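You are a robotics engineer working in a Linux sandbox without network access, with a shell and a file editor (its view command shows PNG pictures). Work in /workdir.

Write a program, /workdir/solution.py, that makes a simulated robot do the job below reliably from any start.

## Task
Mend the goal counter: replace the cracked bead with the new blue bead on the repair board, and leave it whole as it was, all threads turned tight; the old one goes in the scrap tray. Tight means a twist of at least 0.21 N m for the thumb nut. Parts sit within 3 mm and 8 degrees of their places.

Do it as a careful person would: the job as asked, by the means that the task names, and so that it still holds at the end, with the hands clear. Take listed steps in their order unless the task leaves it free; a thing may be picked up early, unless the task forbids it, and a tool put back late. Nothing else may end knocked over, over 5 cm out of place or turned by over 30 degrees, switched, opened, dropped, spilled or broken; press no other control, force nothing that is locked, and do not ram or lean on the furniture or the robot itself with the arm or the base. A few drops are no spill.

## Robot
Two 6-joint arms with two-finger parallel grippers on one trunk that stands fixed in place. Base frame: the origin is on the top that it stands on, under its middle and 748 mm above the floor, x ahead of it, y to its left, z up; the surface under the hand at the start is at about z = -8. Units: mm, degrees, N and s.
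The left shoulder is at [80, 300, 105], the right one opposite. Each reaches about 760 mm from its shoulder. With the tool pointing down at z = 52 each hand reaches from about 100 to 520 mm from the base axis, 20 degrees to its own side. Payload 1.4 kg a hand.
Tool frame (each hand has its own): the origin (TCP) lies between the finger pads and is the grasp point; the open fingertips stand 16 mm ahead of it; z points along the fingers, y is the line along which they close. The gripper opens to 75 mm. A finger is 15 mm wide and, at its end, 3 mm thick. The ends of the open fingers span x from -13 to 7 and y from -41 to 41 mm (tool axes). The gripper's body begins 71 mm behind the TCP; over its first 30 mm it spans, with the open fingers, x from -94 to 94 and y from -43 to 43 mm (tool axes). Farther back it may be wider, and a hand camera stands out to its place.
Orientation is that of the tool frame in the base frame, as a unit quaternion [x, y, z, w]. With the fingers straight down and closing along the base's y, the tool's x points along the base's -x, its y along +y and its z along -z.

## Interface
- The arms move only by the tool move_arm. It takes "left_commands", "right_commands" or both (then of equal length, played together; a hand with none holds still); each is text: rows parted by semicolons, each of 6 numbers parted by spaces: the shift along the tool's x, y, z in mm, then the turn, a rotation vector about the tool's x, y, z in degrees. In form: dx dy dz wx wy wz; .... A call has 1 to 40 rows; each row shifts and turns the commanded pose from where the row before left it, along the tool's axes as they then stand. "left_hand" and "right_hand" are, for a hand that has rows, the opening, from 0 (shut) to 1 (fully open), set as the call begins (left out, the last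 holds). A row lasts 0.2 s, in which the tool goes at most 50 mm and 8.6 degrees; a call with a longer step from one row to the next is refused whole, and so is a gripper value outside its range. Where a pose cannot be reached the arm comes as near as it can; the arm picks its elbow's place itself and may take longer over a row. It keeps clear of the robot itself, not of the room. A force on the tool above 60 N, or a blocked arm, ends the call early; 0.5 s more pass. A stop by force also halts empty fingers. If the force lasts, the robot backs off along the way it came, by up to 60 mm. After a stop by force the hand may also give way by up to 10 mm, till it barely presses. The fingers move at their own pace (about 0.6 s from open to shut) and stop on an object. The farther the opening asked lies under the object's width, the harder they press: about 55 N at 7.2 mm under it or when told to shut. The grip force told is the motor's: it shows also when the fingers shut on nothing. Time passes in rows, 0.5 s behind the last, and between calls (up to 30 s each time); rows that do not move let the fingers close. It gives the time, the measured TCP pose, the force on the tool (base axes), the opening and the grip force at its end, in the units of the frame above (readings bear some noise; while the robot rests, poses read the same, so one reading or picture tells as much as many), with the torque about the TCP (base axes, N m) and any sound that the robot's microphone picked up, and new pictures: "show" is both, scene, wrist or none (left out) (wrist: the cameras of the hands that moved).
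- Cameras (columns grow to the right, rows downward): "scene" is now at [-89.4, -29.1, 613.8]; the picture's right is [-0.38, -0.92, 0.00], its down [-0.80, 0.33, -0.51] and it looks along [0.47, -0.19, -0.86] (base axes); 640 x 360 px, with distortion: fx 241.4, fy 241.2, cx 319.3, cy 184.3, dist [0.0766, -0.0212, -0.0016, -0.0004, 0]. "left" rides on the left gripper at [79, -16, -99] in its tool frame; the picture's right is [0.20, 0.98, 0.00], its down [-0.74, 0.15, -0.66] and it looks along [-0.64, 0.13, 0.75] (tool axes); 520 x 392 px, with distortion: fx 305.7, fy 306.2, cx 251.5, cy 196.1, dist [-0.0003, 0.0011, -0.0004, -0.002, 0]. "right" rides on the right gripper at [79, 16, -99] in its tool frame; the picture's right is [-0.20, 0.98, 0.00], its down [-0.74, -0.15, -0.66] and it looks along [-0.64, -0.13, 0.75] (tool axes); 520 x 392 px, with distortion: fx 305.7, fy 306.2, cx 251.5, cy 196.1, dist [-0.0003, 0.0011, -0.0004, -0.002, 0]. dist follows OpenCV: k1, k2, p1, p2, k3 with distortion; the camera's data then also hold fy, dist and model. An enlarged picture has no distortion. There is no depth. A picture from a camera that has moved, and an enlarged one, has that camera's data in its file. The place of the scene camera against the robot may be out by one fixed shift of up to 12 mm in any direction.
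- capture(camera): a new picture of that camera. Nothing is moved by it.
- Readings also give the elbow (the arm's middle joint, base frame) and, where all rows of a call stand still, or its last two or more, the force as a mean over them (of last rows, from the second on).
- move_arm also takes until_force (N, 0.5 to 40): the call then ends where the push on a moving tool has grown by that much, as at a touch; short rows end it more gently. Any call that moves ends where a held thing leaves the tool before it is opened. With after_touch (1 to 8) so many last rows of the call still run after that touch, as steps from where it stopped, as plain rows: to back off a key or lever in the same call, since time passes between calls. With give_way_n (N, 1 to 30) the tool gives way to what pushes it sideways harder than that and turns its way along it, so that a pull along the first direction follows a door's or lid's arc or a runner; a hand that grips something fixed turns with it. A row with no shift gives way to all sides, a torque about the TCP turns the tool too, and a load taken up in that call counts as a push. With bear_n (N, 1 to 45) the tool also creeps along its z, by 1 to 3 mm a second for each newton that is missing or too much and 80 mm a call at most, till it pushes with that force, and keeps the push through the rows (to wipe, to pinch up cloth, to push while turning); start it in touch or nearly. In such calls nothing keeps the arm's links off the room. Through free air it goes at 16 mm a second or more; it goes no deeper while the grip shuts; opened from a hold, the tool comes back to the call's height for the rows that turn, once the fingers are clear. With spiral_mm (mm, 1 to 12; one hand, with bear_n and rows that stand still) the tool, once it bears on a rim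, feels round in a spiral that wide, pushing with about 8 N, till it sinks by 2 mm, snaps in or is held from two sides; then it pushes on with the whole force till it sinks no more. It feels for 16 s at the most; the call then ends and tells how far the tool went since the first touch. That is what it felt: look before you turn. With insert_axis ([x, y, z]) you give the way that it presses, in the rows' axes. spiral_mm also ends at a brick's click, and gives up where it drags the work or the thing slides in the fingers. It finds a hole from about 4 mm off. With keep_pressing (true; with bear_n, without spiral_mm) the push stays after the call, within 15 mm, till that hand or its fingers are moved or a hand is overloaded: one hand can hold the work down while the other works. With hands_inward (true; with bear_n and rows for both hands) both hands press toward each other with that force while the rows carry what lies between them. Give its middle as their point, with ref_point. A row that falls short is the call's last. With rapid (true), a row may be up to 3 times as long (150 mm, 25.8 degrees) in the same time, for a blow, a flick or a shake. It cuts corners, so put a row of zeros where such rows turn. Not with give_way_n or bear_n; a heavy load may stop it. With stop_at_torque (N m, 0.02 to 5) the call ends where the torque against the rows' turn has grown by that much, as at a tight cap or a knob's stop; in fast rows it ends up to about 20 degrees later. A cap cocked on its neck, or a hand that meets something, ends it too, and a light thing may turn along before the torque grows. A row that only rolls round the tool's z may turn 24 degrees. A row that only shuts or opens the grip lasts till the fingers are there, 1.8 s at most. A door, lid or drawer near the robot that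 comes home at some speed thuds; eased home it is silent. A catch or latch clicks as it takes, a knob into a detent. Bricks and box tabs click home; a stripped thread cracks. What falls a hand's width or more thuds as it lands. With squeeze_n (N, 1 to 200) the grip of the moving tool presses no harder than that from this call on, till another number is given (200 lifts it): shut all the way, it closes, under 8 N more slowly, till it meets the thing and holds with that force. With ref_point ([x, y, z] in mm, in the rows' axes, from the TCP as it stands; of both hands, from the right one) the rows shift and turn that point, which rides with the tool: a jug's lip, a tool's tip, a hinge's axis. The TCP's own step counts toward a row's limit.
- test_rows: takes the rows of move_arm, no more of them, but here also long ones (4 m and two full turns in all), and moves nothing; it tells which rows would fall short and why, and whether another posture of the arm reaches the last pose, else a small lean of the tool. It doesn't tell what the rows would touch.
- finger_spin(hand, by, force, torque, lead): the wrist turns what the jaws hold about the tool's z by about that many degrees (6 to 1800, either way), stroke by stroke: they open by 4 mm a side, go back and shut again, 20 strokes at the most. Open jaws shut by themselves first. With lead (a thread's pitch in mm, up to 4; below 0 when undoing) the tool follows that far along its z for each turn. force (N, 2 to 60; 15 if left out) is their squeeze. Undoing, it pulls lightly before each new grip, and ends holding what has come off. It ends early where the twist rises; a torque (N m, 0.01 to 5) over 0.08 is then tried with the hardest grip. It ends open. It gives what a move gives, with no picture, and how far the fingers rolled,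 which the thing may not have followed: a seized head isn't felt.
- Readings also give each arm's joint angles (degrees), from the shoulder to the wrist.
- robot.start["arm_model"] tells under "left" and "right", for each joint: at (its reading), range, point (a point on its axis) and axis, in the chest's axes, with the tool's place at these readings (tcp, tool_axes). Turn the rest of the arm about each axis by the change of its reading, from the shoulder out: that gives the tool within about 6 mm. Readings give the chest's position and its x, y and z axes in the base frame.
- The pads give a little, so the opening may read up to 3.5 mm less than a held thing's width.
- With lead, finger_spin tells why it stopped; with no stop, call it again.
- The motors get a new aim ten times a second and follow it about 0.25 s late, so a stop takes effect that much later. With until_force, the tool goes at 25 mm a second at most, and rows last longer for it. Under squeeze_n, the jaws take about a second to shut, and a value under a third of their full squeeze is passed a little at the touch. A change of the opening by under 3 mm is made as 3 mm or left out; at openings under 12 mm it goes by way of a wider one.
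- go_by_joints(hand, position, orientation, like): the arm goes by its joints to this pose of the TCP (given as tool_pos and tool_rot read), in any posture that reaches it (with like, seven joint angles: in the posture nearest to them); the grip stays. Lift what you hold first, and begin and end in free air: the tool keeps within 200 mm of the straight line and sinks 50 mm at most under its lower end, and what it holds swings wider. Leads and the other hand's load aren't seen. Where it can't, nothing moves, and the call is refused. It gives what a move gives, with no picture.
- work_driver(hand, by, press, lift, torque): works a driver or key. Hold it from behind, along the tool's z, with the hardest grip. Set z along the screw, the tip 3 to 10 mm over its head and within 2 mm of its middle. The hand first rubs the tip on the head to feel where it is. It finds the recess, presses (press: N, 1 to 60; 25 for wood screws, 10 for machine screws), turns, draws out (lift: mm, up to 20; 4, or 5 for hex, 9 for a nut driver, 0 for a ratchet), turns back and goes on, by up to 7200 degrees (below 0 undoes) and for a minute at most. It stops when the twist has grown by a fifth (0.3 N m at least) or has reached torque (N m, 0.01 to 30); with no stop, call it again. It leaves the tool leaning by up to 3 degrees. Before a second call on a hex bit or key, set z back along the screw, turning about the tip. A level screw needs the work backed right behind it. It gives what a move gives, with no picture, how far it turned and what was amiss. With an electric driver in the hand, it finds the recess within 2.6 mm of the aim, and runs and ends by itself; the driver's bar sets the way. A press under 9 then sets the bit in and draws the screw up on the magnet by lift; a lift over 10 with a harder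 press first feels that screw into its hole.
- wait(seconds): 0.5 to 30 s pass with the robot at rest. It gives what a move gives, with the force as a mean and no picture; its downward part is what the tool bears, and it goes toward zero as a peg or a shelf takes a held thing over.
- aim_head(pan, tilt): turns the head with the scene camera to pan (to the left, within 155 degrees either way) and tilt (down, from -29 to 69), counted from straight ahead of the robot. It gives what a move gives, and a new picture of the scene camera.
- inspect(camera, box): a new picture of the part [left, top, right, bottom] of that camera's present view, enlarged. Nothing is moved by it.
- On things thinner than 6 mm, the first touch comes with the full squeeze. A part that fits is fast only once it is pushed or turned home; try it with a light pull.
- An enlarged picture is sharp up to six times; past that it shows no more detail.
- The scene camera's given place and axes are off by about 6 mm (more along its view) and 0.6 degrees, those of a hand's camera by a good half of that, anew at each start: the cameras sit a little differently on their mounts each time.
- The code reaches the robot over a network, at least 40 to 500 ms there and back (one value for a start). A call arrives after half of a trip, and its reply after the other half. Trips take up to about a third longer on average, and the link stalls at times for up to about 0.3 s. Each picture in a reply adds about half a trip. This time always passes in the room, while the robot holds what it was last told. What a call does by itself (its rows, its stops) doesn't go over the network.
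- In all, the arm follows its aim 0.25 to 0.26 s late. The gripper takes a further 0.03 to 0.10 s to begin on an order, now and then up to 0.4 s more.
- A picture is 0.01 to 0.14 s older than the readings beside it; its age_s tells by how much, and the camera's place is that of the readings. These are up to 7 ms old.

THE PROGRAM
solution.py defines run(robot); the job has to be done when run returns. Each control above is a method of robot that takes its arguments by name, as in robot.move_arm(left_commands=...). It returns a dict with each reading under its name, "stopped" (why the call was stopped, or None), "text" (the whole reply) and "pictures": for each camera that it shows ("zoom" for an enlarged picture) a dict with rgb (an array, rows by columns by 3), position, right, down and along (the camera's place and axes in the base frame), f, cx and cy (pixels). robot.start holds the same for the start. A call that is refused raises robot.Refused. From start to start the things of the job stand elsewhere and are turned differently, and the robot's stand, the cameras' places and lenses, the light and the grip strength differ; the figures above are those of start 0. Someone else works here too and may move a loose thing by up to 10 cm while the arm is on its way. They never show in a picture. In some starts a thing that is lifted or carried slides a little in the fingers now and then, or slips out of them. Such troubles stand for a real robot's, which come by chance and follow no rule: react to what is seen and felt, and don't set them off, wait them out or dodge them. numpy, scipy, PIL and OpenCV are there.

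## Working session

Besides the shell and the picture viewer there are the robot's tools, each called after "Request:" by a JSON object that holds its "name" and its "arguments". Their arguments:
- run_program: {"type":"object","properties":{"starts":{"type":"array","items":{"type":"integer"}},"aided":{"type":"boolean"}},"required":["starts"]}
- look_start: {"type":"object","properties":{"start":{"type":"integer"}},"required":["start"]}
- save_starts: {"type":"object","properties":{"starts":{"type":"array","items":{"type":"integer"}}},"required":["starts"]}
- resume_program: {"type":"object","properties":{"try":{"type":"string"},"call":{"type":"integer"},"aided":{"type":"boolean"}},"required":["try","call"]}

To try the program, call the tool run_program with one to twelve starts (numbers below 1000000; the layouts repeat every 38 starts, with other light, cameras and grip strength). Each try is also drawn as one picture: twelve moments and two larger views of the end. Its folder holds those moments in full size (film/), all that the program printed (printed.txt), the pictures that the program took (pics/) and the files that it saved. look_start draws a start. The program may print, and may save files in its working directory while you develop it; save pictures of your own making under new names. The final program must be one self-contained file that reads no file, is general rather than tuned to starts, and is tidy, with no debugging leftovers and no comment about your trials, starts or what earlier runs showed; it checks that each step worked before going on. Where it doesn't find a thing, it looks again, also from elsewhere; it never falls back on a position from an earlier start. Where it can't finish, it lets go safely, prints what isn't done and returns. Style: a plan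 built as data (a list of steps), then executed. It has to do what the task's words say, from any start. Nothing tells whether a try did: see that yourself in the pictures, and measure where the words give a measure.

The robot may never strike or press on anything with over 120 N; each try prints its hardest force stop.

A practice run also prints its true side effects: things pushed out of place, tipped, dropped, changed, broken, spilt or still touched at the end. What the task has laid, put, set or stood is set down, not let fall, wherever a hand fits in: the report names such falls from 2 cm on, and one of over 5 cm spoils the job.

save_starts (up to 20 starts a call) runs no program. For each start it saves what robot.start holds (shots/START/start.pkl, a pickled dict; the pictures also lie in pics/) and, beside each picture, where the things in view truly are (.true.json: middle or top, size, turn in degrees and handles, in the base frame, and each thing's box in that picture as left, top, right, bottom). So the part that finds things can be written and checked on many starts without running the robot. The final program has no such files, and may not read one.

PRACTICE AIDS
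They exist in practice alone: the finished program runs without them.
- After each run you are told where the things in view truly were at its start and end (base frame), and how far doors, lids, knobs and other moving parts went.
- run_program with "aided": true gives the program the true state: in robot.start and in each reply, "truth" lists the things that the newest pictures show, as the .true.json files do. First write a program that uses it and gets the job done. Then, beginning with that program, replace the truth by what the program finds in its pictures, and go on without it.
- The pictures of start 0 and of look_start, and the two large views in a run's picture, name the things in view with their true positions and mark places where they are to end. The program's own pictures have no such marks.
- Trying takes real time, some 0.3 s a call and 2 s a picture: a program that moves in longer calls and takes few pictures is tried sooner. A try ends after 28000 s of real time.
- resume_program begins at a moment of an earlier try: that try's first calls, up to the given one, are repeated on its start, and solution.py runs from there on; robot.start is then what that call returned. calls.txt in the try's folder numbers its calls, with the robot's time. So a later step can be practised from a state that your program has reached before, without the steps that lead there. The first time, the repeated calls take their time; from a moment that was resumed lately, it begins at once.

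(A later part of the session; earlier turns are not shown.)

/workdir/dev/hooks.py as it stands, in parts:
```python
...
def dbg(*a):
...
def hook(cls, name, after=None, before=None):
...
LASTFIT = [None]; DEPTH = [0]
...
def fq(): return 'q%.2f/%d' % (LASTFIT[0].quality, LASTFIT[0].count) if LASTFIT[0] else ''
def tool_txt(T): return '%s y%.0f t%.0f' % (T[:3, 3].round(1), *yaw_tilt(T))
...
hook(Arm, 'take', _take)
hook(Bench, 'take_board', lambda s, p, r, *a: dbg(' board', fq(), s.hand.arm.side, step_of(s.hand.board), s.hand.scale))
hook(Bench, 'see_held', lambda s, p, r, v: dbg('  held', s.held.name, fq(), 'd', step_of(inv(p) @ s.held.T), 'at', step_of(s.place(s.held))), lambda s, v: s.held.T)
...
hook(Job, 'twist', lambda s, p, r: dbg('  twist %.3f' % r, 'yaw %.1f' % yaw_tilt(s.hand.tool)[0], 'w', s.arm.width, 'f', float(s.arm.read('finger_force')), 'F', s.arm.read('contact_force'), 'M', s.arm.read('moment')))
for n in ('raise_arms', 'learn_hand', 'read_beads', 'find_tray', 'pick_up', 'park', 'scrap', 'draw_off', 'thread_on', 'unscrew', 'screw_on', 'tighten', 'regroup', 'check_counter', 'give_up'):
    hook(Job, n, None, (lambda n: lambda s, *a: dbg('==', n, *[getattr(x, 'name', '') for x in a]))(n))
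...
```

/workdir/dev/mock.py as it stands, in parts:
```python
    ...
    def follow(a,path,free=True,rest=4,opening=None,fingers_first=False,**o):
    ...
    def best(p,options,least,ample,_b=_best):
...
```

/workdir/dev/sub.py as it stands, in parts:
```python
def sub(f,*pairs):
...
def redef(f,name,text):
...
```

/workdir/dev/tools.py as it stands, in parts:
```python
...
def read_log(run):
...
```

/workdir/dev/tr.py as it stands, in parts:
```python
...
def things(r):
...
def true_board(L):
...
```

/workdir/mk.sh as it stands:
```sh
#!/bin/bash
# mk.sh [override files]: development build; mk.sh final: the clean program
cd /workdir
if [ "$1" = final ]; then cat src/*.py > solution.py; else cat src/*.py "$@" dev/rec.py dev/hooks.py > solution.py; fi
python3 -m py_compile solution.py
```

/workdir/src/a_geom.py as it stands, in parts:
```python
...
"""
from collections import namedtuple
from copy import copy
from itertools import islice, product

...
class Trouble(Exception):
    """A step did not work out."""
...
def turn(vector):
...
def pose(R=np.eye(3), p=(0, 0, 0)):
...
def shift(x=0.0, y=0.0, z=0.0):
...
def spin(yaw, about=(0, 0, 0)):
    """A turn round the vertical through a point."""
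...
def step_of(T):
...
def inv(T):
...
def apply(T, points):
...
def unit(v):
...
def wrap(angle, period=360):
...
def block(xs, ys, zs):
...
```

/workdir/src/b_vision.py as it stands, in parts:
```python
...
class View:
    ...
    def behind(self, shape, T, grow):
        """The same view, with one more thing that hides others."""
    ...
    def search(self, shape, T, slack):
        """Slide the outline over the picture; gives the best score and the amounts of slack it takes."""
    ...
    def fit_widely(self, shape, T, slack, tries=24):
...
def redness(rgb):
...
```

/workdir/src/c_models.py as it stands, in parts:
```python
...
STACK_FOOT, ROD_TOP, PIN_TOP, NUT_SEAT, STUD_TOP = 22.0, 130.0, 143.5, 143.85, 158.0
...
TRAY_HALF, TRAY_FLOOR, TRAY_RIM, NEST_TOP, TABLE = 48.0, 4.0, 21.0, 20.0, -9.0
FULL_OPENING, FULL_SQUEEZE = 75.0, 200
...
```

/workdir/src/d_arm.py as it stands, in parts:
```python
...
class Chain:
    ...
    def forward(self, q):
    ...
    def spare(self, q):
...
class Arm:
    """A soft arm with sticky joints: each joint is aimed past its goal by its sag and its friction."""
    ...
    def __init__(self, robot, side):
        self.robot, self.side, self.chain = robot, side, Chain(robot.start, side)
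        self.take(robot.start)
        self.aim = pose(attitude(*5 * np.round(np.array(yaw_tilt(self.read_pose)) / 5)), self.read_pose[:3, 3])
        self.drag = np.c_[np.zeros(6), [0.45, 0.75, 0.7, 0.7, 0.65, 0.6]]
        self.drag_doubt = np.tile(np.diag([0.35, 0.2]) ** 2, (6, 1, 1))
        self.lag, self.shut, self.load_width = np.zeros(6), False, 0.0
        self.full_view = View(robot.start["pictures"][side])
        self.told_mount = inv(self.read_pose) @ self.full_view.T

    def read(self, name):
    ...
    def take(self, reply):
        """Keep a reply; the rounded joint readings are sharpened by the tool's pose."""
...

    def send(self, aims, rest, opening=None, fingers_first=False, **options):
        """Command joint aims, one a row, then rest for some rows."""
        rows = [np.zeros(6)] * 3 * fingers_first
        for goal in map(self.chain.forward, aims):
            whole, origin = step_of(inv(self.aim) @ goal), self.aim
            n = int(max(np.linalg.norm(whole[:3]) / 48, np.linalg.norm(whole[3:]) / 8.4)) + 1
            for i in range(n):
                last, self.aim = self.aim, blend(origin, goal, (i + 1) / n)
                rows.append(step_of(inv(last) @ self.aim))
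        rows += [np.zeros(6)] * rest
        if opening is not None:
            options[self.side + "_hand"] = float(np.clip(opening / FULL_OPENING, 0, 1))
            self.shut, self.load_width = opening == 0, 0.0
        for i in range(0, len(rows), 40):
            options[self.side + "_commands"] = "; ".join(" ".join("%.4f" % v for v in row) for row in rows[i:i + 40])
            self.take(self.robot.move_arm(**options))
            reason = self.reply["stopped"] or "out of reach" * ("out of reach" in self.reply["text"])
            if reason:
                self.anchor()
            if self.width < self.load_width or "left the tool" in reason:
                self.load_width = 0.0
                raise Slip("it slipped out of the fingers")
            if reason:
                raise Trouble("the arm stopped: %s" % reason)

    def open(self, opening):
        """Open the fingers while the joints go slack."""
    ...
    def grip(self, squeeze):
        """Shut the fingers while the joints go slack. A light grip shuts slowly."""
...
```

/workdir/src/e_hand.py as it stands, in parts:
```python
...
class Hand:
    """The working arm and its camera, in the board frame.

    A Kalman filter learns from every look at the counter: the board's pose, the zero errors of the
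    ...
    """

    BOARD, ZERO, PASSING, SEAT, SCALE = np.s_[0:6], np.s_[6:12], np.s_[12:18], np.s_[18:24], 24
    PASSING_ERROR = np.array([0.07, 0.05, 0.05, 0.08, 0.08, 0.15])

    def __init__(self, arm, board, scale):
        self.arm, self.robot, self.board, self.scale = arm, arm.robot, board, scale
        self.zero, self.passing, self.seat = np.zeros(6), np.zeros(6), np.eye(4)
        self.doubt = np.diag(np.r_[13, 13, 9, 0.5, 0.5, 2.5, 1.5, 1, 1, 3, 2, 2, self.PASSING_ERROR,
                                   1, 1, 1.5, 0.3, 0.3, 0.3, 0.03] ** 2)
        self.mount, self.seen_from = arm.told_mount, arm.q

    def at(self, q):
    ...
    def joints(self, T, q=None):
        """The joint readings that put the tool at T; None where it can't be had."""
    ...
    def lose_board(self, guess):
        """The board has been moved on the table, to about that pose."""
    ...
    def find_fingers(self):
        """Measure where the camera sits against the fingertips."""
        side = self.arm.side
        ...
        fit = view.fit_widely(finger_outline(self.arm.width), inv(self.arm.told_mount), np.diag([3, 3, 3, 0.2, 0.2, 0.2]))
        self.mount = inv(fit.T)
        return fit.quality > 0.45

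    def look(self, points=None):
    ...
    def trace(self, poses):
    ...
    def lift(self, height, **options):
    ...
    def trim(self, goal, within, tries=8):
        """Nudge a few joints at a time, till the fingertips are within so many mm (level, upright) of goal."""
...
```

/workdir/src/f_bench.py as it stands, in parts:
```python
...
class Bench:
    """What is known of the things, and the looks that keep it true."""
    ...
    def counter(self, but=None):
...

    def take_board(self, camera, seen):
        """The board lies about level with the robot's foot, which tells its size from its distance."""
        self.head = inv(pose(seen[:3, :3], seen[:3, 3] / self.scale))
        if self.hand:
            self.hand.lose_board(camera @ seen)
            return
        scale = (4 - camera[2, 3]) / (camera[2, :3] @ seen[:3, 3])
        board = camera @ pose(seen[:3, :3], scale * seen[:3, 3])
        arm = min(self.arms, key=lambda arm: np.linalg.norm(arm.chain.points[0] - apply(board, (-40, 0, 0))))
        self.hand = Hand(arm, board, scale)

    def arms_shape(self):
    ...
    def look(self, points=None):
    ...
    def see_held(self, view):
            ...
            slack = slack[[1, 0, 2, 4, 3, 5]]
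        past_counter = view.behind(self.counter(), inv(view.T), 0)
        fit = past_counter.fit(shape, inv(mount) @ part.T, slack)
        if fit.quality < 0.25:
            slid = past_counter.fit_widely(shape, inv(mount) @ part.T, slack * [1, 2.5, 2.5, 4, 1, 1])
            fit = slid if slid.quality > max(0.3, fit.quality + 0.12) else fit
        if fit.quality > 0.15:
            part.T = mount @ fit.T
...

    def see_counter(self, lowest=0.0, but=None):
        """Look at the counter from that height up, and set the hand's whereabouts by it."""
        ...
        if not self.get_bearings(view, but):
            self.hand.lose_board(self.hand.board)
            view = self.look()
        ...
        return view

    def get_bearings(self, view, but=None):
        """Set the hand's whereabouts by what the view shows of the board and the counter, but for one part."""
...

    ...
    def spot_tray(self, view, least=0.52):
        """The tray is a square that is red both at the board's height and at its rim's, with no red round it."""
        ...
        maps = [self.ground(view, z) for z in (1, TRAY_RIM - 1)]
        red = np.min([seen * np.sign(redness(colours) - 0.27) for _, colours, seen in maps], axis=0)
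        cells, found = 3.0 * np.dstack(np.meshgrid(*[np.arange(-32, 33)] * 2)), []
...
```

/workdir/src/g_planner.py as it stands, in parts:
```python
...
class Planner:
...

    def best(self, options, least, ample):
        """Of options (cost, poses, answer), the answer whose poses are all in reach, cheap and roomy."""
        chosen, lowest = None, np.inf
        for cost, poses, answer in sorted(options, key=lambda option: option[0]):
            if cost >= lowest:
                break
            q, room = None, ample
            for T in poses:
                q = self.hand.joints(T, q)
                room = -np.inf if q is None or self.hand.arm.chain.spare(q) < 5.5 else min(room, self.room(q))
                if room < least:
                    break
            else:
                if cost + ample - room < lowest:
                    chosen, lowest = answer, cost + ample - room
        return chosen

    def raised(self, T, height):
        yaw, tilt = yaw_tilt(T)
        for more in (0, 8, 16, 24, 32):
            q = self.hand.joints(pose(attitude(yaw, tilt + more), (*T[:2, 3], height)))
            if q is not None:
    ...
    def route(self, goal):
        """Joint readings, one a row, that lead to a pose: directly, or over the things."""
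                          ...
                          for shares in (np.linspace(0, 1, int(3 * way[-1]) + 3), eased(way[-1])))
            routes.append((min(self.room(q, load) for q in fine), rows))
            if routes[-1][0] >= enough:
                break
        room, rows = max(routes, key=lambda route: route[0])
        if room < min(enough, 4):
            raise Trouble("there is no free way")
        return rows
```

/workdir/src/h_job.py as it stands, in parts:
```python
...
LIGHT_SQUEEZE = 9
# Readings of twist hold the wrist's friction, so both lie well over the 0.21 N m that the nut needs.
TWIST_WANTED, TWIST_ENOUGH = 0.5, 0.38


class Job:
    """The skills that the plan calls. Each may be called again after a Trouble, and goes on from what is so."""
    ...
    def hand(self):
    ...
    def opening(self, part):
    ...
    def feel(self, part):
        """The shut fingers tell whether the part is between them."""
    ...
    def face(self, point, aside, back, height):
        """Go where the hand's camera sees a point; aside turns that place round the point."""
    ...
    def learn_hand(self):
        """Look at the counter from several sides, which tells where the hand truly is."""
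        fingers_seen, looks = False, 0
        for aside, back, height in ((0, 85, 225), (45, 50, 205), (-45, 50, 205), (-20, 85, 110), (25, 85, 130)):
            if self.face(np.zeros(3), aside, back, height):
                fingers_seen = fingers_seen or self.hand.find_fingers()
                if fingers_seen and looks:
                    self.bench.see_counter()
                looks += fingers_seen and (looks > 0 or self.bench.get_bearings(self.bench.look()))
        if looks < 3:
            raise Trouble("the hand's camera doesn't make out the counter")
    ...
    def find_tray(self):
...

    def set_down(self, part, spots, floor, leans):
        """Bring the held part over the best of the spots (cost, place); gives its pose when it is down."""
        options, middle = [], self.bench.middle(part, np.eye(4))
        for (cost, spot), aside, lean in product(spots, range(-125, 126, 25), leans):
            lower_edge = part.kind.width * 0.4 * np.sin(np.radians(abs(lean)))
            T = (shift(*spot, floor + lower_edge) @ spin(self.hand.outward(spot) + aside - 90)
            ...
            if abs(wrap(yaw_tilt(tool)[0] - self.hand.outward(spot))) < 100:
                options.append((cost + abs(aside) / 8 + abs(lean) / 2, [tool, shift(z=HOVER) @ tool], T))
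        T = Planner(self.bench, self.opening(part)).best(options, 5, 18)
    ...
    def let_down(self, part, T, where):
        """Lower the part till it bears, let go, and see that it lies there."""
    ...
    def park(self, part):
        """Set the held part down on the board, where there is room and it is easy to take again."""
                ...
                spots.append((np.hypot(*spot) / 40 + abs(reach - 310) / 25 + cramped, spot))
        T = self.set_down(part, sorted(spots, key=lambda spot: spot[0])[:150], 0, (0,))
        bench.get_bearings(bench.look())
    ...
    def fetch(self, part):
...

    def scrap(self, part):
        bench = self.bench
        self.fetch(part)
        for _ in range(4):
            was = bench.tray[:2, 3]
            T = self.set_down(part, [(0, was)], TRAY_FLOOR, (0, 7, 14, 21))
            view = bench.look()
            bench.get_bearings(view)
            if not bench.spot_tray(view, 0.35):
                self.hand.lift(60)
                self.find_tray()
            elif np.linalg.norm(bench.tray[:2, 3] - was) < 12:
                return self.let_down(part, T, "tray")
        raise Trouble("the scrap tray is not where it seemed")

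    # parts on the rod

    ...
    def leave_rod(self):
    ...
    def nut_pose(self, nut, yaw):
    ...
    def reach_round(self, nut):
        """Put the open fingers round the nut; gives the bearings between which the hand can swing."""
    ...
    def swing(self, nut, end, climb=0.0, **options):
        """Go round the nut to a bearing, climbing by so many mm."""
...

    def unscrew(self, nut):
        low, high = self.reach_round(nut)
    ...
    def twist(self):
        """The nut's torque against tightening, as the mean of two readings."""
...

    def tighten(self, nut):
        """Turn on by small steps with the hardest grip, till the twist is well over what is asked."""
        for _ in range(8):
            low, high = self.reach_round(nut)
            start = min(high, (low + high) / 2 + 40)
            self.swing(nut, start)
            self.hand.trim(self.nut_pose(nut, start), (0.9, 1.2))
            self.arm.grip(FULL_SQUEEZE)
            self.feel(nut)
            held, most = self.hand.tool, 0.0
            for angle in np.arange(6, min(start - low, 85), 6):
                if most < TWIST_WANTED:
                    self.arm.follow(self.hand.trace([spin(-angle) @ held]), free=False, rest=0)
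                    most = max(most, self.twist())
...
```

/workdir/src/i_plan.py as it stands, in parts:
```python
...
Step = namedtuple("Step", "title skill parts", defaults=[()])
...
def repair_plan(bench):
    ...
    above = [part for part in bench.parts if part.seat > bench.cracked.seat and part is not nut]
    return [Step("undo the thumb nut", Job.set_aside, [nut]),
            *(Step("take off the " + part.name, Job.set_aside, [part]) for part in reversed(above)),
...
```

View /tmp/m.png

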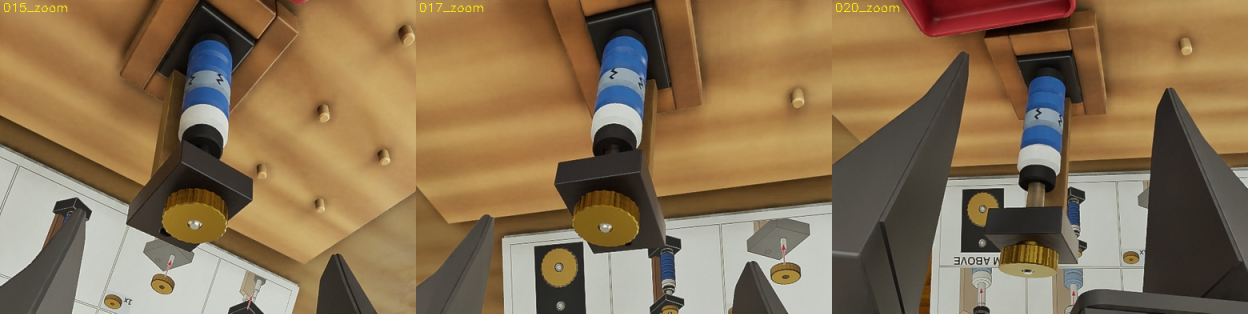

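```bash
cd /workdir && cat > /tmp/t.py <<'E'
import sys; sys.path.insert(0,'/workdir/dev')
from tr import *
out=[]
for d in sorted(glob.glob('shots/*'),key=lambda d:int(d[6:])):
    th=[]
    for f in glob.glob(d+'/pics/*.true.json')+glob.glob(d+'/*.true.json'):
        t=json.load(open(f)); th+=t['things'] if isinstance(t,dict) else t
    g=lambda n:[x for x in th if x['name']==n]
    if not g('counter frame') or not g('thumb nut'): out.append(d[6:]+':?'); continue
    b=g('repair board')[0]; B=pose(turn([0,0,b['yaw']]),b['centre']); s=(b['size'][0]+b['size'][1])/760
    f=g('counter frame')[0]; n=apply(inv(B),g('thumb nut')[0]['centre'])
    out.append('%s:s%.2f t%d y%d n%d,%d'%(d[6:],s,f['tilt'],wrap(f['yaw']-b['yaw']),round(n[0]),round(n[1])))
print(' | '.join(out))
import re
for r in sorted(glob.glob('runs/019_*')+glob.glob('runs/02[01]_*')):
    L=read_log(r); B,yaw=true_board(L); o=[]
    for l in open(r+'/dbg.txt'):
        m=re.match(r'\[(\d+) \d+\] == (park|pick_up|check_c|scrap)',l)
        if m:
            f=[x for x in things(L[int(m[1])][2]) if x['name']=='counter frame']
            if f: o.append(int(f[0]['tilt']))
    print(r[5:],''.join(map(str,o)),end='; ')
E
python3 /tmp/t.py; python3 dev/tr.py 020_start17 0 500 'repair board' | head -30; grep -n '==' runs/020_start17/dbg.txt | tail -4
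```

```text
0:s0.95 t0 y0 n0,0 | 1:s0.95 t0 y0 n0,0 | 2:s1.00 t0 y0 n0,0 | 3:s0.99 t0 y0 n0,0 | 4:s0.94 t0 y0 n0,0 | 5:s0.96 t0 y0 n0,0 | 6:s0.93 t0 y0 n0,0 | 7:s1.08 t0 y0 n0,0 | 8:s1.03 t0 y0 n0,0 | 9:s1.04 t0 y0 n0,0 | 10:s0.95 t0 y0 n0,0 | 11:s0.98 t0 y0 n0,0 | 12:s1.05 t0 y0 n0,0 | 13:s1.05 t0 y0 n0,0 | 14:s0.96 t0 y0 n0,0 | 15:s1.07 t0 y0 n0,0 | 16:s1.04 t0 y0 n0,0 | 17:s0.95 t0 y0 n0,0 | 18:s0.99 t0 y0 n0,0 | 19:s0.95 t0 y0 n0,0 | 20:? | 21:s0.93 t3 y0 n0,7 | 22:s1.05 t0 y0 n0,0 | 23:s1.02 t0 y0 n0,0 | 24:s0.93 t0 y0 n0,0 | 25:s0.94 t0 y0 n0,0 | 26:s0.96 t0 y0 n0,0 | 27:s0.93 t0 y0 n0,0 | 28:s1.04 t0 y0 n0,0 | 29:s1.00 t0 y0 n0,0 | 30:s0.98 t0 y0 n0,0 | 31:s1.05 t0 y0 n0,0 | 32:s0.98 t0 y-1 n0,0 | 33:s0.95 t0 y0 n0,0 | 34:s0.95 t0 y0 n0,0 | 35:s0.96 t0 y0 n0,0 | 36:s1.04 t0 y0 n0,0 | 37:s0.92 t0 y0 n0,0 | 38:s0.95 t0 y0 n0,0 | 39:s0.95 t0 y0 n0,0 | 41:s0.99 t0 y0 n0,0 | 42:s0.94 t0 y0 n0,0 | 45:s1.08 t0 y0 n0,0 | 53:s1.07 t0 y0 n0,0 | 56:s0.99 t0 y0 n0,0 | 60:s1.05 t0 y0 n0,0 | 65:s0.93 t0 y0 n0,0 | 66:s1.04 t0 y0 n0,0 | 380:s0.95 t0 y0 n0,0 | 381:s0.95 t0 y0 n0,0 | 383:s0.99 t0 y0 n0,0 | 384:s0.94 t0 y0 n0,0 | 387:s1.08 t0 y0 n0,0 | 395:s1.07 t0 y0 n0,0 | 398:s0.99 t0 y0 n0,0 | 402:s1.05 t0 y0 n0,0 | 407:s0.93 t0 y0 n0,0 | 408:s1.04 t0 y0 n0,0
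019_start0 000000000; 019_start1 0000000000000; 019_start10 00000000000000; 019_start12 00000000000000; 019_start14 0000000000000; 019_start5 00000000000000; 019_start6 0000000000; 019_start7 0000000000000; 019_start8 0000000000000; 019_start9 00000000000000000; 020_start0 00000000000000; 020_start10 0000000000000; 020_start15 00000000000000; 020_start16 0000000000000; 020_start17 0000000000000; 020_start18 00000000000000; 020_start19 00000000000000; 020_start20 000000000000000; 020_start21 ; 020_start31 000000000000000; 020_start6 00000000000000; 020_start7 00000000000000; 021_start0 00000000000000; 021_start6 0000000000000; 0 repair board [0, 0, 5] y0 t0
271 repair board [0, 1, 5] y0 t0
328 repair board [0, 0, 5] y0 t0
331 repair board [-5, -1, 5] y-4 t0
332 repair board [-5, -2, 5] y-5 t0
334 repair board [-6, -1, 5] y-8 t0
335 repair board [-5, -1, 5] y-8 t0
337 repair board [-9, -4, 5] y-12 t0
283:[238 641] == thread_on thumb nut
284:[238 641] == pick_up thumb nut
330:[292 870] == tighten thumb nut
350:[341 938] == check_counter
```

```bash
cd /workdir && ./dbg.sh 020_start17 292 345 +twist | cut -c1-100; python3 dev/tr.py 020_start17 292 345 'thumb nut' 'counter frame' | tr '\n' ';'; echo; for r in runs/019_* runs/02[01]_*; do echo ${r#runs/} $(grep -o 'twist [-0-9.]*' $r/dbg.txt | cut -c7-10 | tr '\n' ' '); done
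```

```text
300 twist 0.056 yaw 139.6 w 27.20 f 59.40 F [1.7 1 -0.6] M [ 0.03 -0.02 0.05]
303 twist 0.046 yaw 133.6 w 27.20 f 59.20 F [0.9 -1.1 0.6] M [ 0.01 -0.01 0.05]
306 twist 0.034 yaw 127.3 w 27.20 f 58.50 F [2.3 -0.7 1.1] M [ 0.00 -0.02 0.05]
309 twist 0.077 yaw 121.7 w 27.20 f 59.10 F [1.9 0.2 0.6] M [-0.03 -0.02 0.08]
312 twist 0.106 yaw 115.6 w 27.20 f 59.30 F [0.6 0 0] M [-0.01 -0.06 0.10]
315 twist 0.168 yaw 110.2 w 27.20 f 58.80 F [2.2 -0.2 0.3] M [ 0.01 -0.03 0.18]
318 twist 0.226 yaw 104.5 w 27.20 f 59.20 F [1.9 0 -0.6] M [-0.06 -0.03 0.19]
321 twist 0.264 yaw 98.9 w 27.20 f 58.80 F [1.3 -1.3 0.1] M [-0.06 0.01 0.23]
324 twist 0.392 yaw 93.1 w 27.20 f 58.50 F [-1.4 -1.9 0] M [ 0.05 0.01 0.38]
327 twist 0.411 yaw 87.4 w 27.20 f 58.50 F [-0.8 -1.2 -0.1] M [ 0.04 0.03 0.38]
330 twist 0.499 yaw 81.6 w 27.20 f 58.20 F [-1 -1.5 0.7] M [ 0.08 -0.04 0.46]
333 twist 0.440 yaw 75.8 w 27.20 f 58.90 F [-1.2 -1 -0.4] M [-0.05 0.10 0.43]
336 twist 0.476 yaw 70.0 w 27.20 f 58.90 F [-0.3 -1.2 0.4] M [-0.06 0.01 0.47]
339 twist 0.514 yaw 64.7 w 27.20 f 59.30 F [-1.1 -0.5 1.2] M [-0.06 0.05 0.48]
292 thumb nut [-1, 1, 142] y-72 t0;292 counter frame [0, 8, 74] y-1 t0;293 thumb nut [0, 0, 142] y-72 t0;297 thumb nut [0, 1, 142] y-72 t0;297 counter frame [0, 8, 74] y0 t0;298 thumb nut [0, 1, 142] y-77 t0;298 counter frame [0, 8, 74] y-1 t0;299 thumb nut [0, 1, 143] y-78 t0;299 counter frame [0, 9, 75] y-1 t0;300 counter frame [0, 8, 75] y-1 t0;301 thumb nut [0, 1, 142] y-83 t0;301 counter frame [0, 8, 74] y-1 t0;302 thumb nut [1, 1, 143] y-84 t0;302 counter frame [0, 8, 75] y-1 t0;304 thumb nut [0, 1, 142] y-90 t0;304 counter frame [0, 8, 74] y-1 t0;305 thumb nut [1, 1, 142] y-90 t0;307 thumb nut [0, 1, 142] y-95 t0;308 thumb nut [0, 1, 142] y-96 t0;310 thumb nut [0, 1, 142] y-101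 t0;311 thumb nut [0, 1, 142] y-102 t0;313 thumb nut [0, 1, 142] y-106 t0;314 thumb nut [0, 1, 142] y-107 t0;316 thumb nut [0, 1, 142] y-112 t0;317 thumb nut [0, 1, 142] y-113 t0;319 thumb nut [0, 1, 142] y-117 t0;320 thumb nut [0, 0, 142] y-118 t0;322 thumb nut [-1, 0, 142] y-123 t0;322 counter frame [-1, 8, 74] y-1 t0;323 thumb nut [-1, 0, 142] y-124 t0;323 counter frame [0, 8, 74] y-1 t0;325 thumb nut [-1, 0, 142] y-128 t0;325 counter frame [-1, 8, 74] y-1 t0;326 thumb nut [-1, 0, 142] y-129 t0;326 counter frame [0, 8, 74] y-1 t0;327 thumb nut [-1, 0, 142] y-130 t0;328 thumb nut [-1, 0, 142] y-134 t0;328 counter frame [-1, 8, 75] y-1 t0;329 thumb nut [-1, 0, 142] y-135 t0;329 counter frame [-1, 8, 74] y-1 t0;331 thumb nut [-5, -2, 142] y-140 t0;331 counter frame [-4, 7, 74] y-5 t0;332 thumb nut [-5, -2, 142] y-141 t0;332 counter frame [-4, 6, 74] y-6 t0;334 thumb nut [-6, 0, 142] y-145 t0;334 counter frame [-5, 8, 74] y-9 t0;335 thumb nut [-5, -1, 142] y-146 t0;335 counter frame [-4, 8, 74] y-9 t0;336 thumb nut [-5, -1, 142] y-147 t0;337 thumb nut [-8, -2, 143] y-151 t1;337 counter frame [-6, 4, 75] y-13 t1;338 thumb nut [-8, -3, 143] y-152 t1;340 thumb nut [-9, -4, 142] y-151 t0;340 counter frame [-6, 3, 74] y-12 t0;
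019_start0
019_start1 0.31 0.41 0.49 0.57
019_start10
019_start12 0.36 0.45 0.53
019_start14 0.32 0.38 0.41 0.50
019_start5
019_start6
019_start7
019_start8 0.04 0.07 0.04 0.05 0.08 0.07 0.05 0.09 0.07 0.06 0.13 0.21 0.29 0.33 0.38 0.46 0.59
019_start9 0.39 0.49 0.56
020_start0
020_start10 0.41 0.50
020_start15 0.25 0.33 0.40 0.56
020_start16
020_start17 0.05 0.04 0.03 0.07 0.10 0.16 0.22 0.26 0.39 0.41 0.49 0.44 0.47 0.51
020_start18
020_start19 0.28 0.37 0.42 0.52
020_start20 0.31 0.45 0.53
020_start21
020_start31 0.04 0.07 0.04 0.04 0.03 0.04 0.06 0.06 0.05 0.07 0.05 0.06 0.08 0.06 0.03 0.06 0.04 0.08 0.08 0.04 0.07 0.05 0.06 0.06 0.04 0.07 0.07 0.05 0.07 0.05 0.07 0.03 0.05 0.05 0.06 0.05 0.05 0.06 0.04 0.09 0.12 0.25 0.32 0.44 0.50
020_start6
020_start7
021_start0
021_start6 0.23 0.30 0.33 0.43 0.45 0.55
```

```bash
cd /workdir && cp -r src src_020 && cat dev/sub.py && cat > /tmp/e.py <<'E'
exec(open('dev/sub.py').read())
sub('a','''from collections import namedtuple
from copy import copy
''','''import heapq
import re
from collections import namedtuple
from copy import copy
''')
sub('d','''        self.lag, self.shut, self.load_width = np.zeros(6), False, 0.0
''','''        self.lag, self.shut, self.load_width, self.berth = np.zeros(6), False, 0.0, 5.0
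''','''    def send(self, aims,''','''    def commands(self, rows):
        return {self.side + "_commands": "; ".join(" ".join("%.4f" % v for v in row) for row in rows)}

    def clears_itself(self, path, last):
        """Ask the robot whether the last so many joint readings of a path keep a berth from its body."""
        poses, foot = [self.chain.forward(q) for q in path[-40:]], self.chain.points[0][:2]
        if all(np.linalg.norm(T[:2, 3] - foot) > 300 and np.linalg.norm(T[:2, 3]) > 200 for T in poses[-last:]):
            return True
        poses = [shift(*self.berth * unit(foot - T[:2, 3]), -self.berth / 2) @ T for T in poses]
        rows = [step_of(inv(a) @ b) for a, b in zip([self.aim] + poses, poses)]
        short = re.search(r"(\\d+) \\(row", self.robot.test_rows(**self.commands(rows))["text"])
        return not short or int(short[1]) <= len(rows) - last

    def send(self, aims,''','''            options[self.side + "_commands"] = "; ".join(" ".join("%.4f" % v for v in row) for row in rows[i:i + 40])
            self.take(self.robot.move_arm(**options))
            reason = self.reply["stopped"] or "out of reach" * ("out of reach" in self.reply["text"])
''','''            self.take(self.robot.move_arm(**self.commands(rows[i:i + 40]), **options))
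            reason = self.reply["stopped"] or "out of reach" * ("out of reach" in self.reply["text"])
            self.berth += 3 * ("would meet" in self.reply["text"])
''')
sub('e','''        self.doubt = np.diag(np.r_[13, 13, 9, 0.5, 0.5, 2.5, 1.5, 1, 1, 3, 2, 2, self.PASSING_ERROR,
                                   1, 1, 1.5, 0.3, 0.3, 0.3, 0.03] ** 2)
        self.mount, self.seen_from = arm.told_mount, arm.q
''','''        self.doubt, self.seen_from = self.FIRST_DOUBT, arm.q
        self.mount, self.fingers_seen = arm.told_mount, False
''','''0.08, 0.08, 0.15])
''','''0.08, 0.08, 0.15])
    FIRST_DOUBT = np.diag(np.r_[13, 13, 9, 0.5, 0.5, 2.5, 1.5, 1, 1, 3, 2, 2, PASSING_ERROR, 1, 1, 1.5, 0.3, 0.3, 0.3, 0.03] ** 2)
''','''        self.mount = inv(fit.T)
        return fit.quality > 0.45
''','''        if fit.quality > 0.45:
            self.mount, self.fingers_seen = inv(fit.T), True
''')
redef('e','lose_board','''    def lose_board(self):
        """The board may have been moved on the table."""
        self.doubt = self.doubt + np.diag(np.r_[12, 12, 0.5, 0, 0, 3, np.zeros(19)] ** 2)

    def start_over(self, board):
        self.board, self.doubt = board, self.FIRST_DOUBT
''')
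redef('f','take_board','''    def take_board(self, camera, seen):
        """The board lies about level with the robot's foot, which tells its size from its distance."""
        self.head = inv(pose(seen[:3, :3], seen[:3, 3] / self.scale))
        if self.hand:
            self.hand.start_over(camera @ seen)
            return
        scale = (4 - camera[2, 3]) / (camera[2, :3] @ seen[:3, 3])
        board = camera @ pose(seen[:3, :3], scale * seen[:3, 3])
        arm = min(self.arms, key=lambda arm: np.linalg.norm(arm.chain.points[0] - apply(board, (-40, 0, 0))))
        self.hand = Hand(arm, board, scale)
''')
sub('f','''        past_counter = view.behind(self.counter(), inv(view.T), 0)
        fit = past_counter.fit(shape, inv(mount) @ part.T, slack)
        if fit.quality < 0.25:
            slid = past_counter.fit_widely(shape, inv(mount) @ part.T, slack * [1, 2.5, 2.5, 4, 1, 1])
            fit = slid if slid.quality > max(0.3, fit.quality + 0.12) else fit
''','''        fit = view.behind(self.counter(), inv(view.T), 0).fit(shape, inv(mount) @ part.T, slack)
''','self.hand.lose_board(self.hand.board)','self.hand.lose_board()','redness(colours) - 0.27','redness(colours) - 0.2',
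'''    def get_bearings(''','''    def see_lean(self):
        """The counter stands loosely in its nest; if it has rocked to another stand, it has to be found anew."""
        view, shape = self.look(self.scale * block((-30, 30), (-28, 45), (10, 165))), self.counter()
        upright = view.fit(shape, inv(view.T), np.diag([0.7, 0.7, 0.7, 0.1, 0.1, 1]))
        rocked = view.fit_widely(shape, inv(view.T), np.diag([1.5, 1.5, 1.5, 1.8, 1.8, 1.5]))
        moved = apply(view.T @ rocked.T, (0, 0, STUD_TOP))[:2]
        if rocked.quality > upright.quality - 0.02 and np.linalg.norm(moved) > 3.5:
            self.head = None
            raise Trouble("the counter has shifted in its nest")

    def get_bearings(''')
redef('g','best','''    def best(self, options, least, ample):
        """Of options (cost, poses, answer), the answer whose poses are all in reach, cheap and roomy."""
        arm, queue = self.hand.arm, sorted((option[0], index, []) for index, option in enumerate(options))
        while queue:
            cost, index, path = heapq.heappop(queue)
            _, poses, answer = options[index]
            if path:
                if arm.clears_itself([*np.linspace(arm.q, path[0], 8), *path], len(path)):
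                    return answer
                continue
            q, room = None, ample
            for T in poses:
                q = self.hand.joints(T, q)
                room = -np.inf if q is None or arm.chain.spare(q) < 5.5 else min(room, self.room(q))
                if room < least:
                    break
                path.append(q)
            else:
                heapq.heappush(queue, (cost + ample - room, index, path))
        return None
''')
sub('g','''            routes.append((min(self.room(q, load) for q in fine), rows))
            if routes[-1][0] >= enough:
                break
        room, rows = max(routes, key=lambda route: route[0])
        if room < min(enough, 4):
            raise Trouble("there is no free way")
        return rows
''','''            room = min(self.room(q, load) for q in fine)
            if room >= min(enough, 4):
                routes.append((hand.arm.clears_itself(rows, max(1, len(rows) - 3)), room, rows))
                if routes[-1][0] and room >= enough:
                    break
        if not routes:
            raise Trouble("there is no free way")
        return max(routes, key=lambda route: route[:2])[2]
''')
sub('h','''# Readings of twist hold the wrist's friction, so both lie well over the 0.21 N m that the nut needs.
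TWIST_WANTED, TWIST_ENOUGH = 0.5, 0.38
''','''# Bearing down on the nut (N) keeps the light board from turning along with it.
BEAR_DOWN = 4.0
# Readings of twist hold the wrist's friction, so these lie well over the 0.21 N m that the nut needs.
TWIST_WANTED, TWIST_ENOUGH = 0.46, 0.3
''','''        fingers_seen, looks = False, 0
''','''        hand, looks = self.hand, 0
''','''                fingers_seen = fingers_seen or self.hand.find_fingers()
                if fingers_seen and looks:
                    self.bench.see_counter()
                looks += fingers_seen and (looks > 0 or self.bench.get_bearings(self.bench.look()))
''','''                if not hand.fingers_seen:
                    hand.find_fingers()
                if looks:
                    self.bench.see_counter()
                if looks or hand.fingers_seen and self.bench.get_bearings(self.bench.look()):
                    looks += 1
''','''key=lambda spot: spot[0])[:150], 0, (0,))''','''key=lambda spot: spot[0])[:150], 0, 10)''',
'''    def set_down(self, part, spots, floor, leans):''','''    def set_down(self, part, spots, floor, lean_cost):''',
'range(-125, 126, 25), leans)','range(-125, 126, 25), (0, 7, 14, 21))','np.radians(abs(lean))','np.radians(lean)','abs(lean) / 2,','lean * lean_cost,')
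redef('h','scrap','''    def scrap(self, part):
        bench, seen_by_head = self.bench, False
        self.fetch(part)
        for _ in range(4):
            was = bench.tray[:2, 3]
            T = self.set_down(part, [(0, was)], TRAY_FLOOR, 0.5)
            view = bench.look()
            bench.get_bearings(view)
            if not bench.spot_tray(view, 0.4) and not seen_by_head:
                self.hand.lift(60)
                self.find_tray()
                seen_by_head = np.linalg.norm(bench.tray[:2, 3] - was) < 12
            elif np.linalg.norm(bench.tray[:2, 3] - was) < 12:
                return self.let_down(part, T, "tray")
        raise Trouble("the scrap tray is not where it seemed")
''')
sub('h','''    def unscrew(self, nut):''','''    def grip_hard(self, nut, way):
        """Take the nut with the hardest grip; gives by how many degrees the hand can turn it that way."""
        ends = self.reach_round(nut)
        start = np.clip(np.mean(ends) - 40 * way, *ends)
        self.swing(nut, start)
        self.hand.trim(self.nut_pose(nut, start), (0.9, 1.2))
        self.arm.grip(FULL_SQUEEZE)
        self.feel(nut)
        return abs(ends[way > 0] - start)

    def loosen(self, nut):
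        angles = np.arange(0, min(self.grip_hard(nut, 1), 50), 4)
        self.arm.follow(self.hand.trace([spin(angle) @ self.hand.tool for angle in angles]), free=False, press=BEAR_DOWN)
        self.arm.open(self.opening(nut) + 12)
        self.leave_rod()
        self.face(np.zeros(3), 0, 85, 160)
        self.bench.see_lean()

    def unscrew(self, nut):''')
redef('h','tighten','''    def tighten(self, nut):
        """Turn on by small steps, till the twist is what is wanted, or has been enough for four steps."""
        for _ in range(8):
            angles = np.arange(6, min(self.grip_hard(nut, -1), 85), 6)
            held, twists = self.hand.tool, []
            for angle in angles:
                self.arm.follow(self.hand.trace([spin(-angle) @ held]), free=False, rest=0, press=BEAR_DOWN)
                twists.append(self.twist())
                if twists[-1] > TWIST_WANTED or sum(twist > TWIST_ENOUGH for twist in twists) == 4:
                    self.arm.open(self.opening(nut))
                    return self.leave_rod()
        raise Trouble("the nut doesn't get tight")
''')
sub('i','''    return [Step("undo the thumb nut", Job.set_aside, [nut]),''','''    return [Step("loosen the thumb nut", Job.loosen, [nut]),
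            Step("take off the thumb nut", Job.set_aside, [nut]),''')
E
python3 /tmp/e.py; sed -i "s/'unscrew', 'screw_on'/'loosen', 'unscrew', 'screw_on'/" dev/hooks.py
cat >> dev/hooks.py <<'E'
hook(Arm, 'clears_itself', lambda s, p, r, *a: None if r else dbg('  not clear', tool_txt(s.chain.forward(a[0][-1]))))
hook(Bench, 'see_lean', lambda s, p, r: dbg('  lean', fq(), apply(s.hand.tool @ s.hand.mount @ LASTFIT[0].T, (0, 0, STUD_TOP))))
E
cat dev/mock.py
```

```text
def sub(f,*pairs):
    import glob
    f=glob.glob('/workdir/src/'+f+'*')[0] if '/' not in f else '/workdir/'+f
    s=open(f).read()
    for a,b in zip(pairs[::2],pairs[1::2]):
        assert s.count(a)==1,(f,a,s.count(a)); s=s.replace(a,b)
    open(f,'w').write(s)
def redef(f,name,text):
    import glob,re
    f=glob.glob('/workdir/src/'+f+'*')[0]; s=open(f).read()
    m=list(re.finditer(r'^( *)def %s\(.*\n(?:\1 +.*\n|\n(?=\1 +\S))*'%name,s,re.M)); assert len(m)==1,(name,len(m))
    open(f,'w').write(s[:m[0].start()]+text.lstrip('\n')+s[m[0].end()+(not text):])
import glob,sys
for f in sorted(glob.glob('/workdir/src/*.py'))+['/workdir/dev/tools.py']: exec(compile(open(f).read(),f,'exec'))
# kinematic dry run: no vision, perfect arm
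def things(k):
    out=[]
    for j in sorted(int(d.split('/')[-1]) for d in glob.glob('/workdir/shots/*')):
        if j%38==k:
            for c in ('scene','left','right'):
                t=json.load(open('/workdir/shots/%d/pics/000_%s.true.json'%(j,c))); out+=t['things'] if isinstance(t,dict) else t
    return out
def dry(k,verbose=False,bead=None,tray=None):
    st=pickle.load(open('/workdir/shots/%d/start.pkl'%k,'rb')); t=things(k); g=lambda n:[x for x in t if x['name']==n]
    b=g('repair board')[0]; s=(b['size'][0]+b['size'][1])/760; B=pose(turn([0,0,b['yaw']]),b['centre'][:2]+[b['foot_top_z'][0]+9*s])
    class R:
        start=st
        class Refused(Exception): pass
    job=Job(R()); be=job.bench; S=dict(t=0,log=[],start=99)
    def follow(a,path,free=True,rest=4,opening=None,fingers_first=False,**o):
        S['t']+=.2*(len(path)+rest+3*fingers_first)+.7
        if S.get('rise') is a: S['start']=min(Planner(be,75).room(q) for q in [a.q]+list(path))
        a.q=np.array(path[-1])
        if opening is not None: a.width=max(opening,24)
    Arm.follow=follow; Arm.open=lambda a,opening: follow(a,[a.q],opening=opening,rest=5); Arm.grip=lambda a,s: a.open(0); Arm.anchor=lambda a:0
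    Job.twist=lambda a:1; Job.feel_for_clinging=lambda *a:0; Hand.trim=lambda *a:True; Hand.find_fingers=lambda a:True
    Bench.look=Bench.see_counter=Bench.get_bearings=Bench.see_on_rod=Bench.see_lying=Bench.spot_tray=lambda *a,**k:True; Bench.frame_lift=lambda *a:0
    be.hand=Hand(min(be.arms,key=lambda arm: np.linalg.norm(arm.chain.points[0]-apply(B,(-40,0,0)))),B,s); S['rise']=be.hand.arm
    job.raise_arms(); S['rise']=None; be.head=np.eye(4); S['job']=job; globals()['LAST']=S
    nb=[x for x in g('blue bead') if x['centre'][2]<25]; tr=g('scrap tray')
    be.new_bead.where='board'; be.new_bead.T=shift(*(bead or (apply(inv(B),nb[0]['centre'])[:2] if nb else (-140,-110))))
    be.tray=shift(*(tray or (apply(inv(B),tr[0]['centre'])[:2] if tr else (150,-30))))@spin(tr[0]['yaw']-b['yaw'] if tr else 0)
    be.cracked=be.beads[2]; be.new_bead.seat=be.cracked.seat
    def best(p,options,least,ample,_b=_best):
        r=_b(p,options,least,ample); n=sys._getframe(1).f_code.co_name
        if r is not True and n!='reach_round':
            o=[o for o in options if o[2] is r]
            room=min(p.room(p.hand.joints(T)) for T in o[0][1]) if o else -1
            S['log'].append('%s:%s/%.0f'%(n[:2],None if r is None else ','.join('%.0f'%v for v in (r if isinstance(r,tuple) else r[:2,3])),room))
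        return r
    Planner.best=best
    def rr(j,n): e=_rr(j,n); S['log'].append('sw%.0f'%(e[1]-e[0])); return e
    Job.reach_round=rr
    t0=time.time(); ok=execute(job,[Step('learn',Job.learn_hand),Step('b',Job.stand_back)]+repair_plan(be))
    print(k,be.hand.arm.side[0],ok,'r%.0f o%.0f st%.0f t%.0f cpu%.0f'%(np.hypot(*be.hand.foot[:2]),be.hand.outward((0,0)),S['start'],S['t'],time.time()-t0),' '.join(x for x in S['log'] if verbose or x[:2] in ('dr','wa','sw') or 'None' in x or x is [y for y in S['log'] if y[:2]=='ch'][0]))
_best=Planner.best; _rr=Job.reach_round
if __name__=='__main__':
    for k in sys.argv[2:]: dry(int(k),sys.argv[1]=='v')
```

```bash
cd /workdir && cat > /tmp/e.py <<'E'
exec(open('dev/sub.py').read())
redef('h','give_up','''    def let_go(self):
        if self.bench.held:
            self.park(self.bench.held)

    def give_up(self):
        for action in [self.regroup, self.let_go] * 3 + [self.stand_back] if self.hand else []:
            try:
                action()
            except (Trouble, self.bench.robot.Refused) as trouble:
                print("While letting go: %s." % trouble)
''')
sub('dev/mock.py',"Hand.find_fingers=lambda a:True","Hand.find_fingers=lambda a:setattr(a,'fingers_seen',True); Arm.clears_itself=Bench.see_lean=lambda *a:True")
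E
python3 /tmp/e.py; python3 dev/mock.py q 0 6 7 18 21 | cut -c1-220; ./mk.sh
```

```text
0 r True r281 o63 st47 t819 cpu5 sw130 sw130 dr:0,28/14 dr:0,28/4 dr:0,28/6 dr:0,28/6 dr:0,40/6 ch:40,-36/16 wa:0,0/6 wa:0,0/5 wa:0,0/5 wa:0,0/4 wa:0,0/14 wa:0,0/8 sw130 sw130
6 l True r220 o86 st3 t818 cpu5 sw120 sw120 dr:0,28/14 dr:0,28/4 dr:0,28/6 dr:0,28/5 dr:16,36/5 ch:40,89/17 wa:16,0/6 wa:8,0/6 wa:8,0/5 wa:0,0/4 wa:0,0/13 wa:0,0/8 sw120 sw120
7 l True r320 o52 st33 t861 cpu5 sw110 sw110 dr:0,28/15 dr:0,28/4 dr:0,28/6 dr:0,36/5 dr:0,48/6 ch:40,-52/10 wa:0,9/4 wa:0,3/4 wa:0,0/6 wa:0,0/4 wa:0,0/14 wa:0,0/8 sw110 sw110
18 l True r366 o43 st26 t837 cpu4 sw120 sw120 dr:0,28/14 dr:0,28/4 dr:0,28/6 dr:0,28/6 dr:0,40/4 ch:40,-34/14 wa:0,0/4 wa:0,0/5 wa:0,0/6 wa:0,0/4 wa:0,0/14 wa:0,0/8 sw120 sw120
21 l True r269 o88 st28 t816 cpu5 sw130 sw130 dr:0,28/14 dr:0,28/4 dr:0,28/6 dr:0,28/6 dr:0,36/4 ch:40,-0/17 wa:0,0/6 wa:0,0/5 wa:0,0/5 wa:0,0/4 wa:0,0/13 wa:0,0/8 sw130 sw130
```

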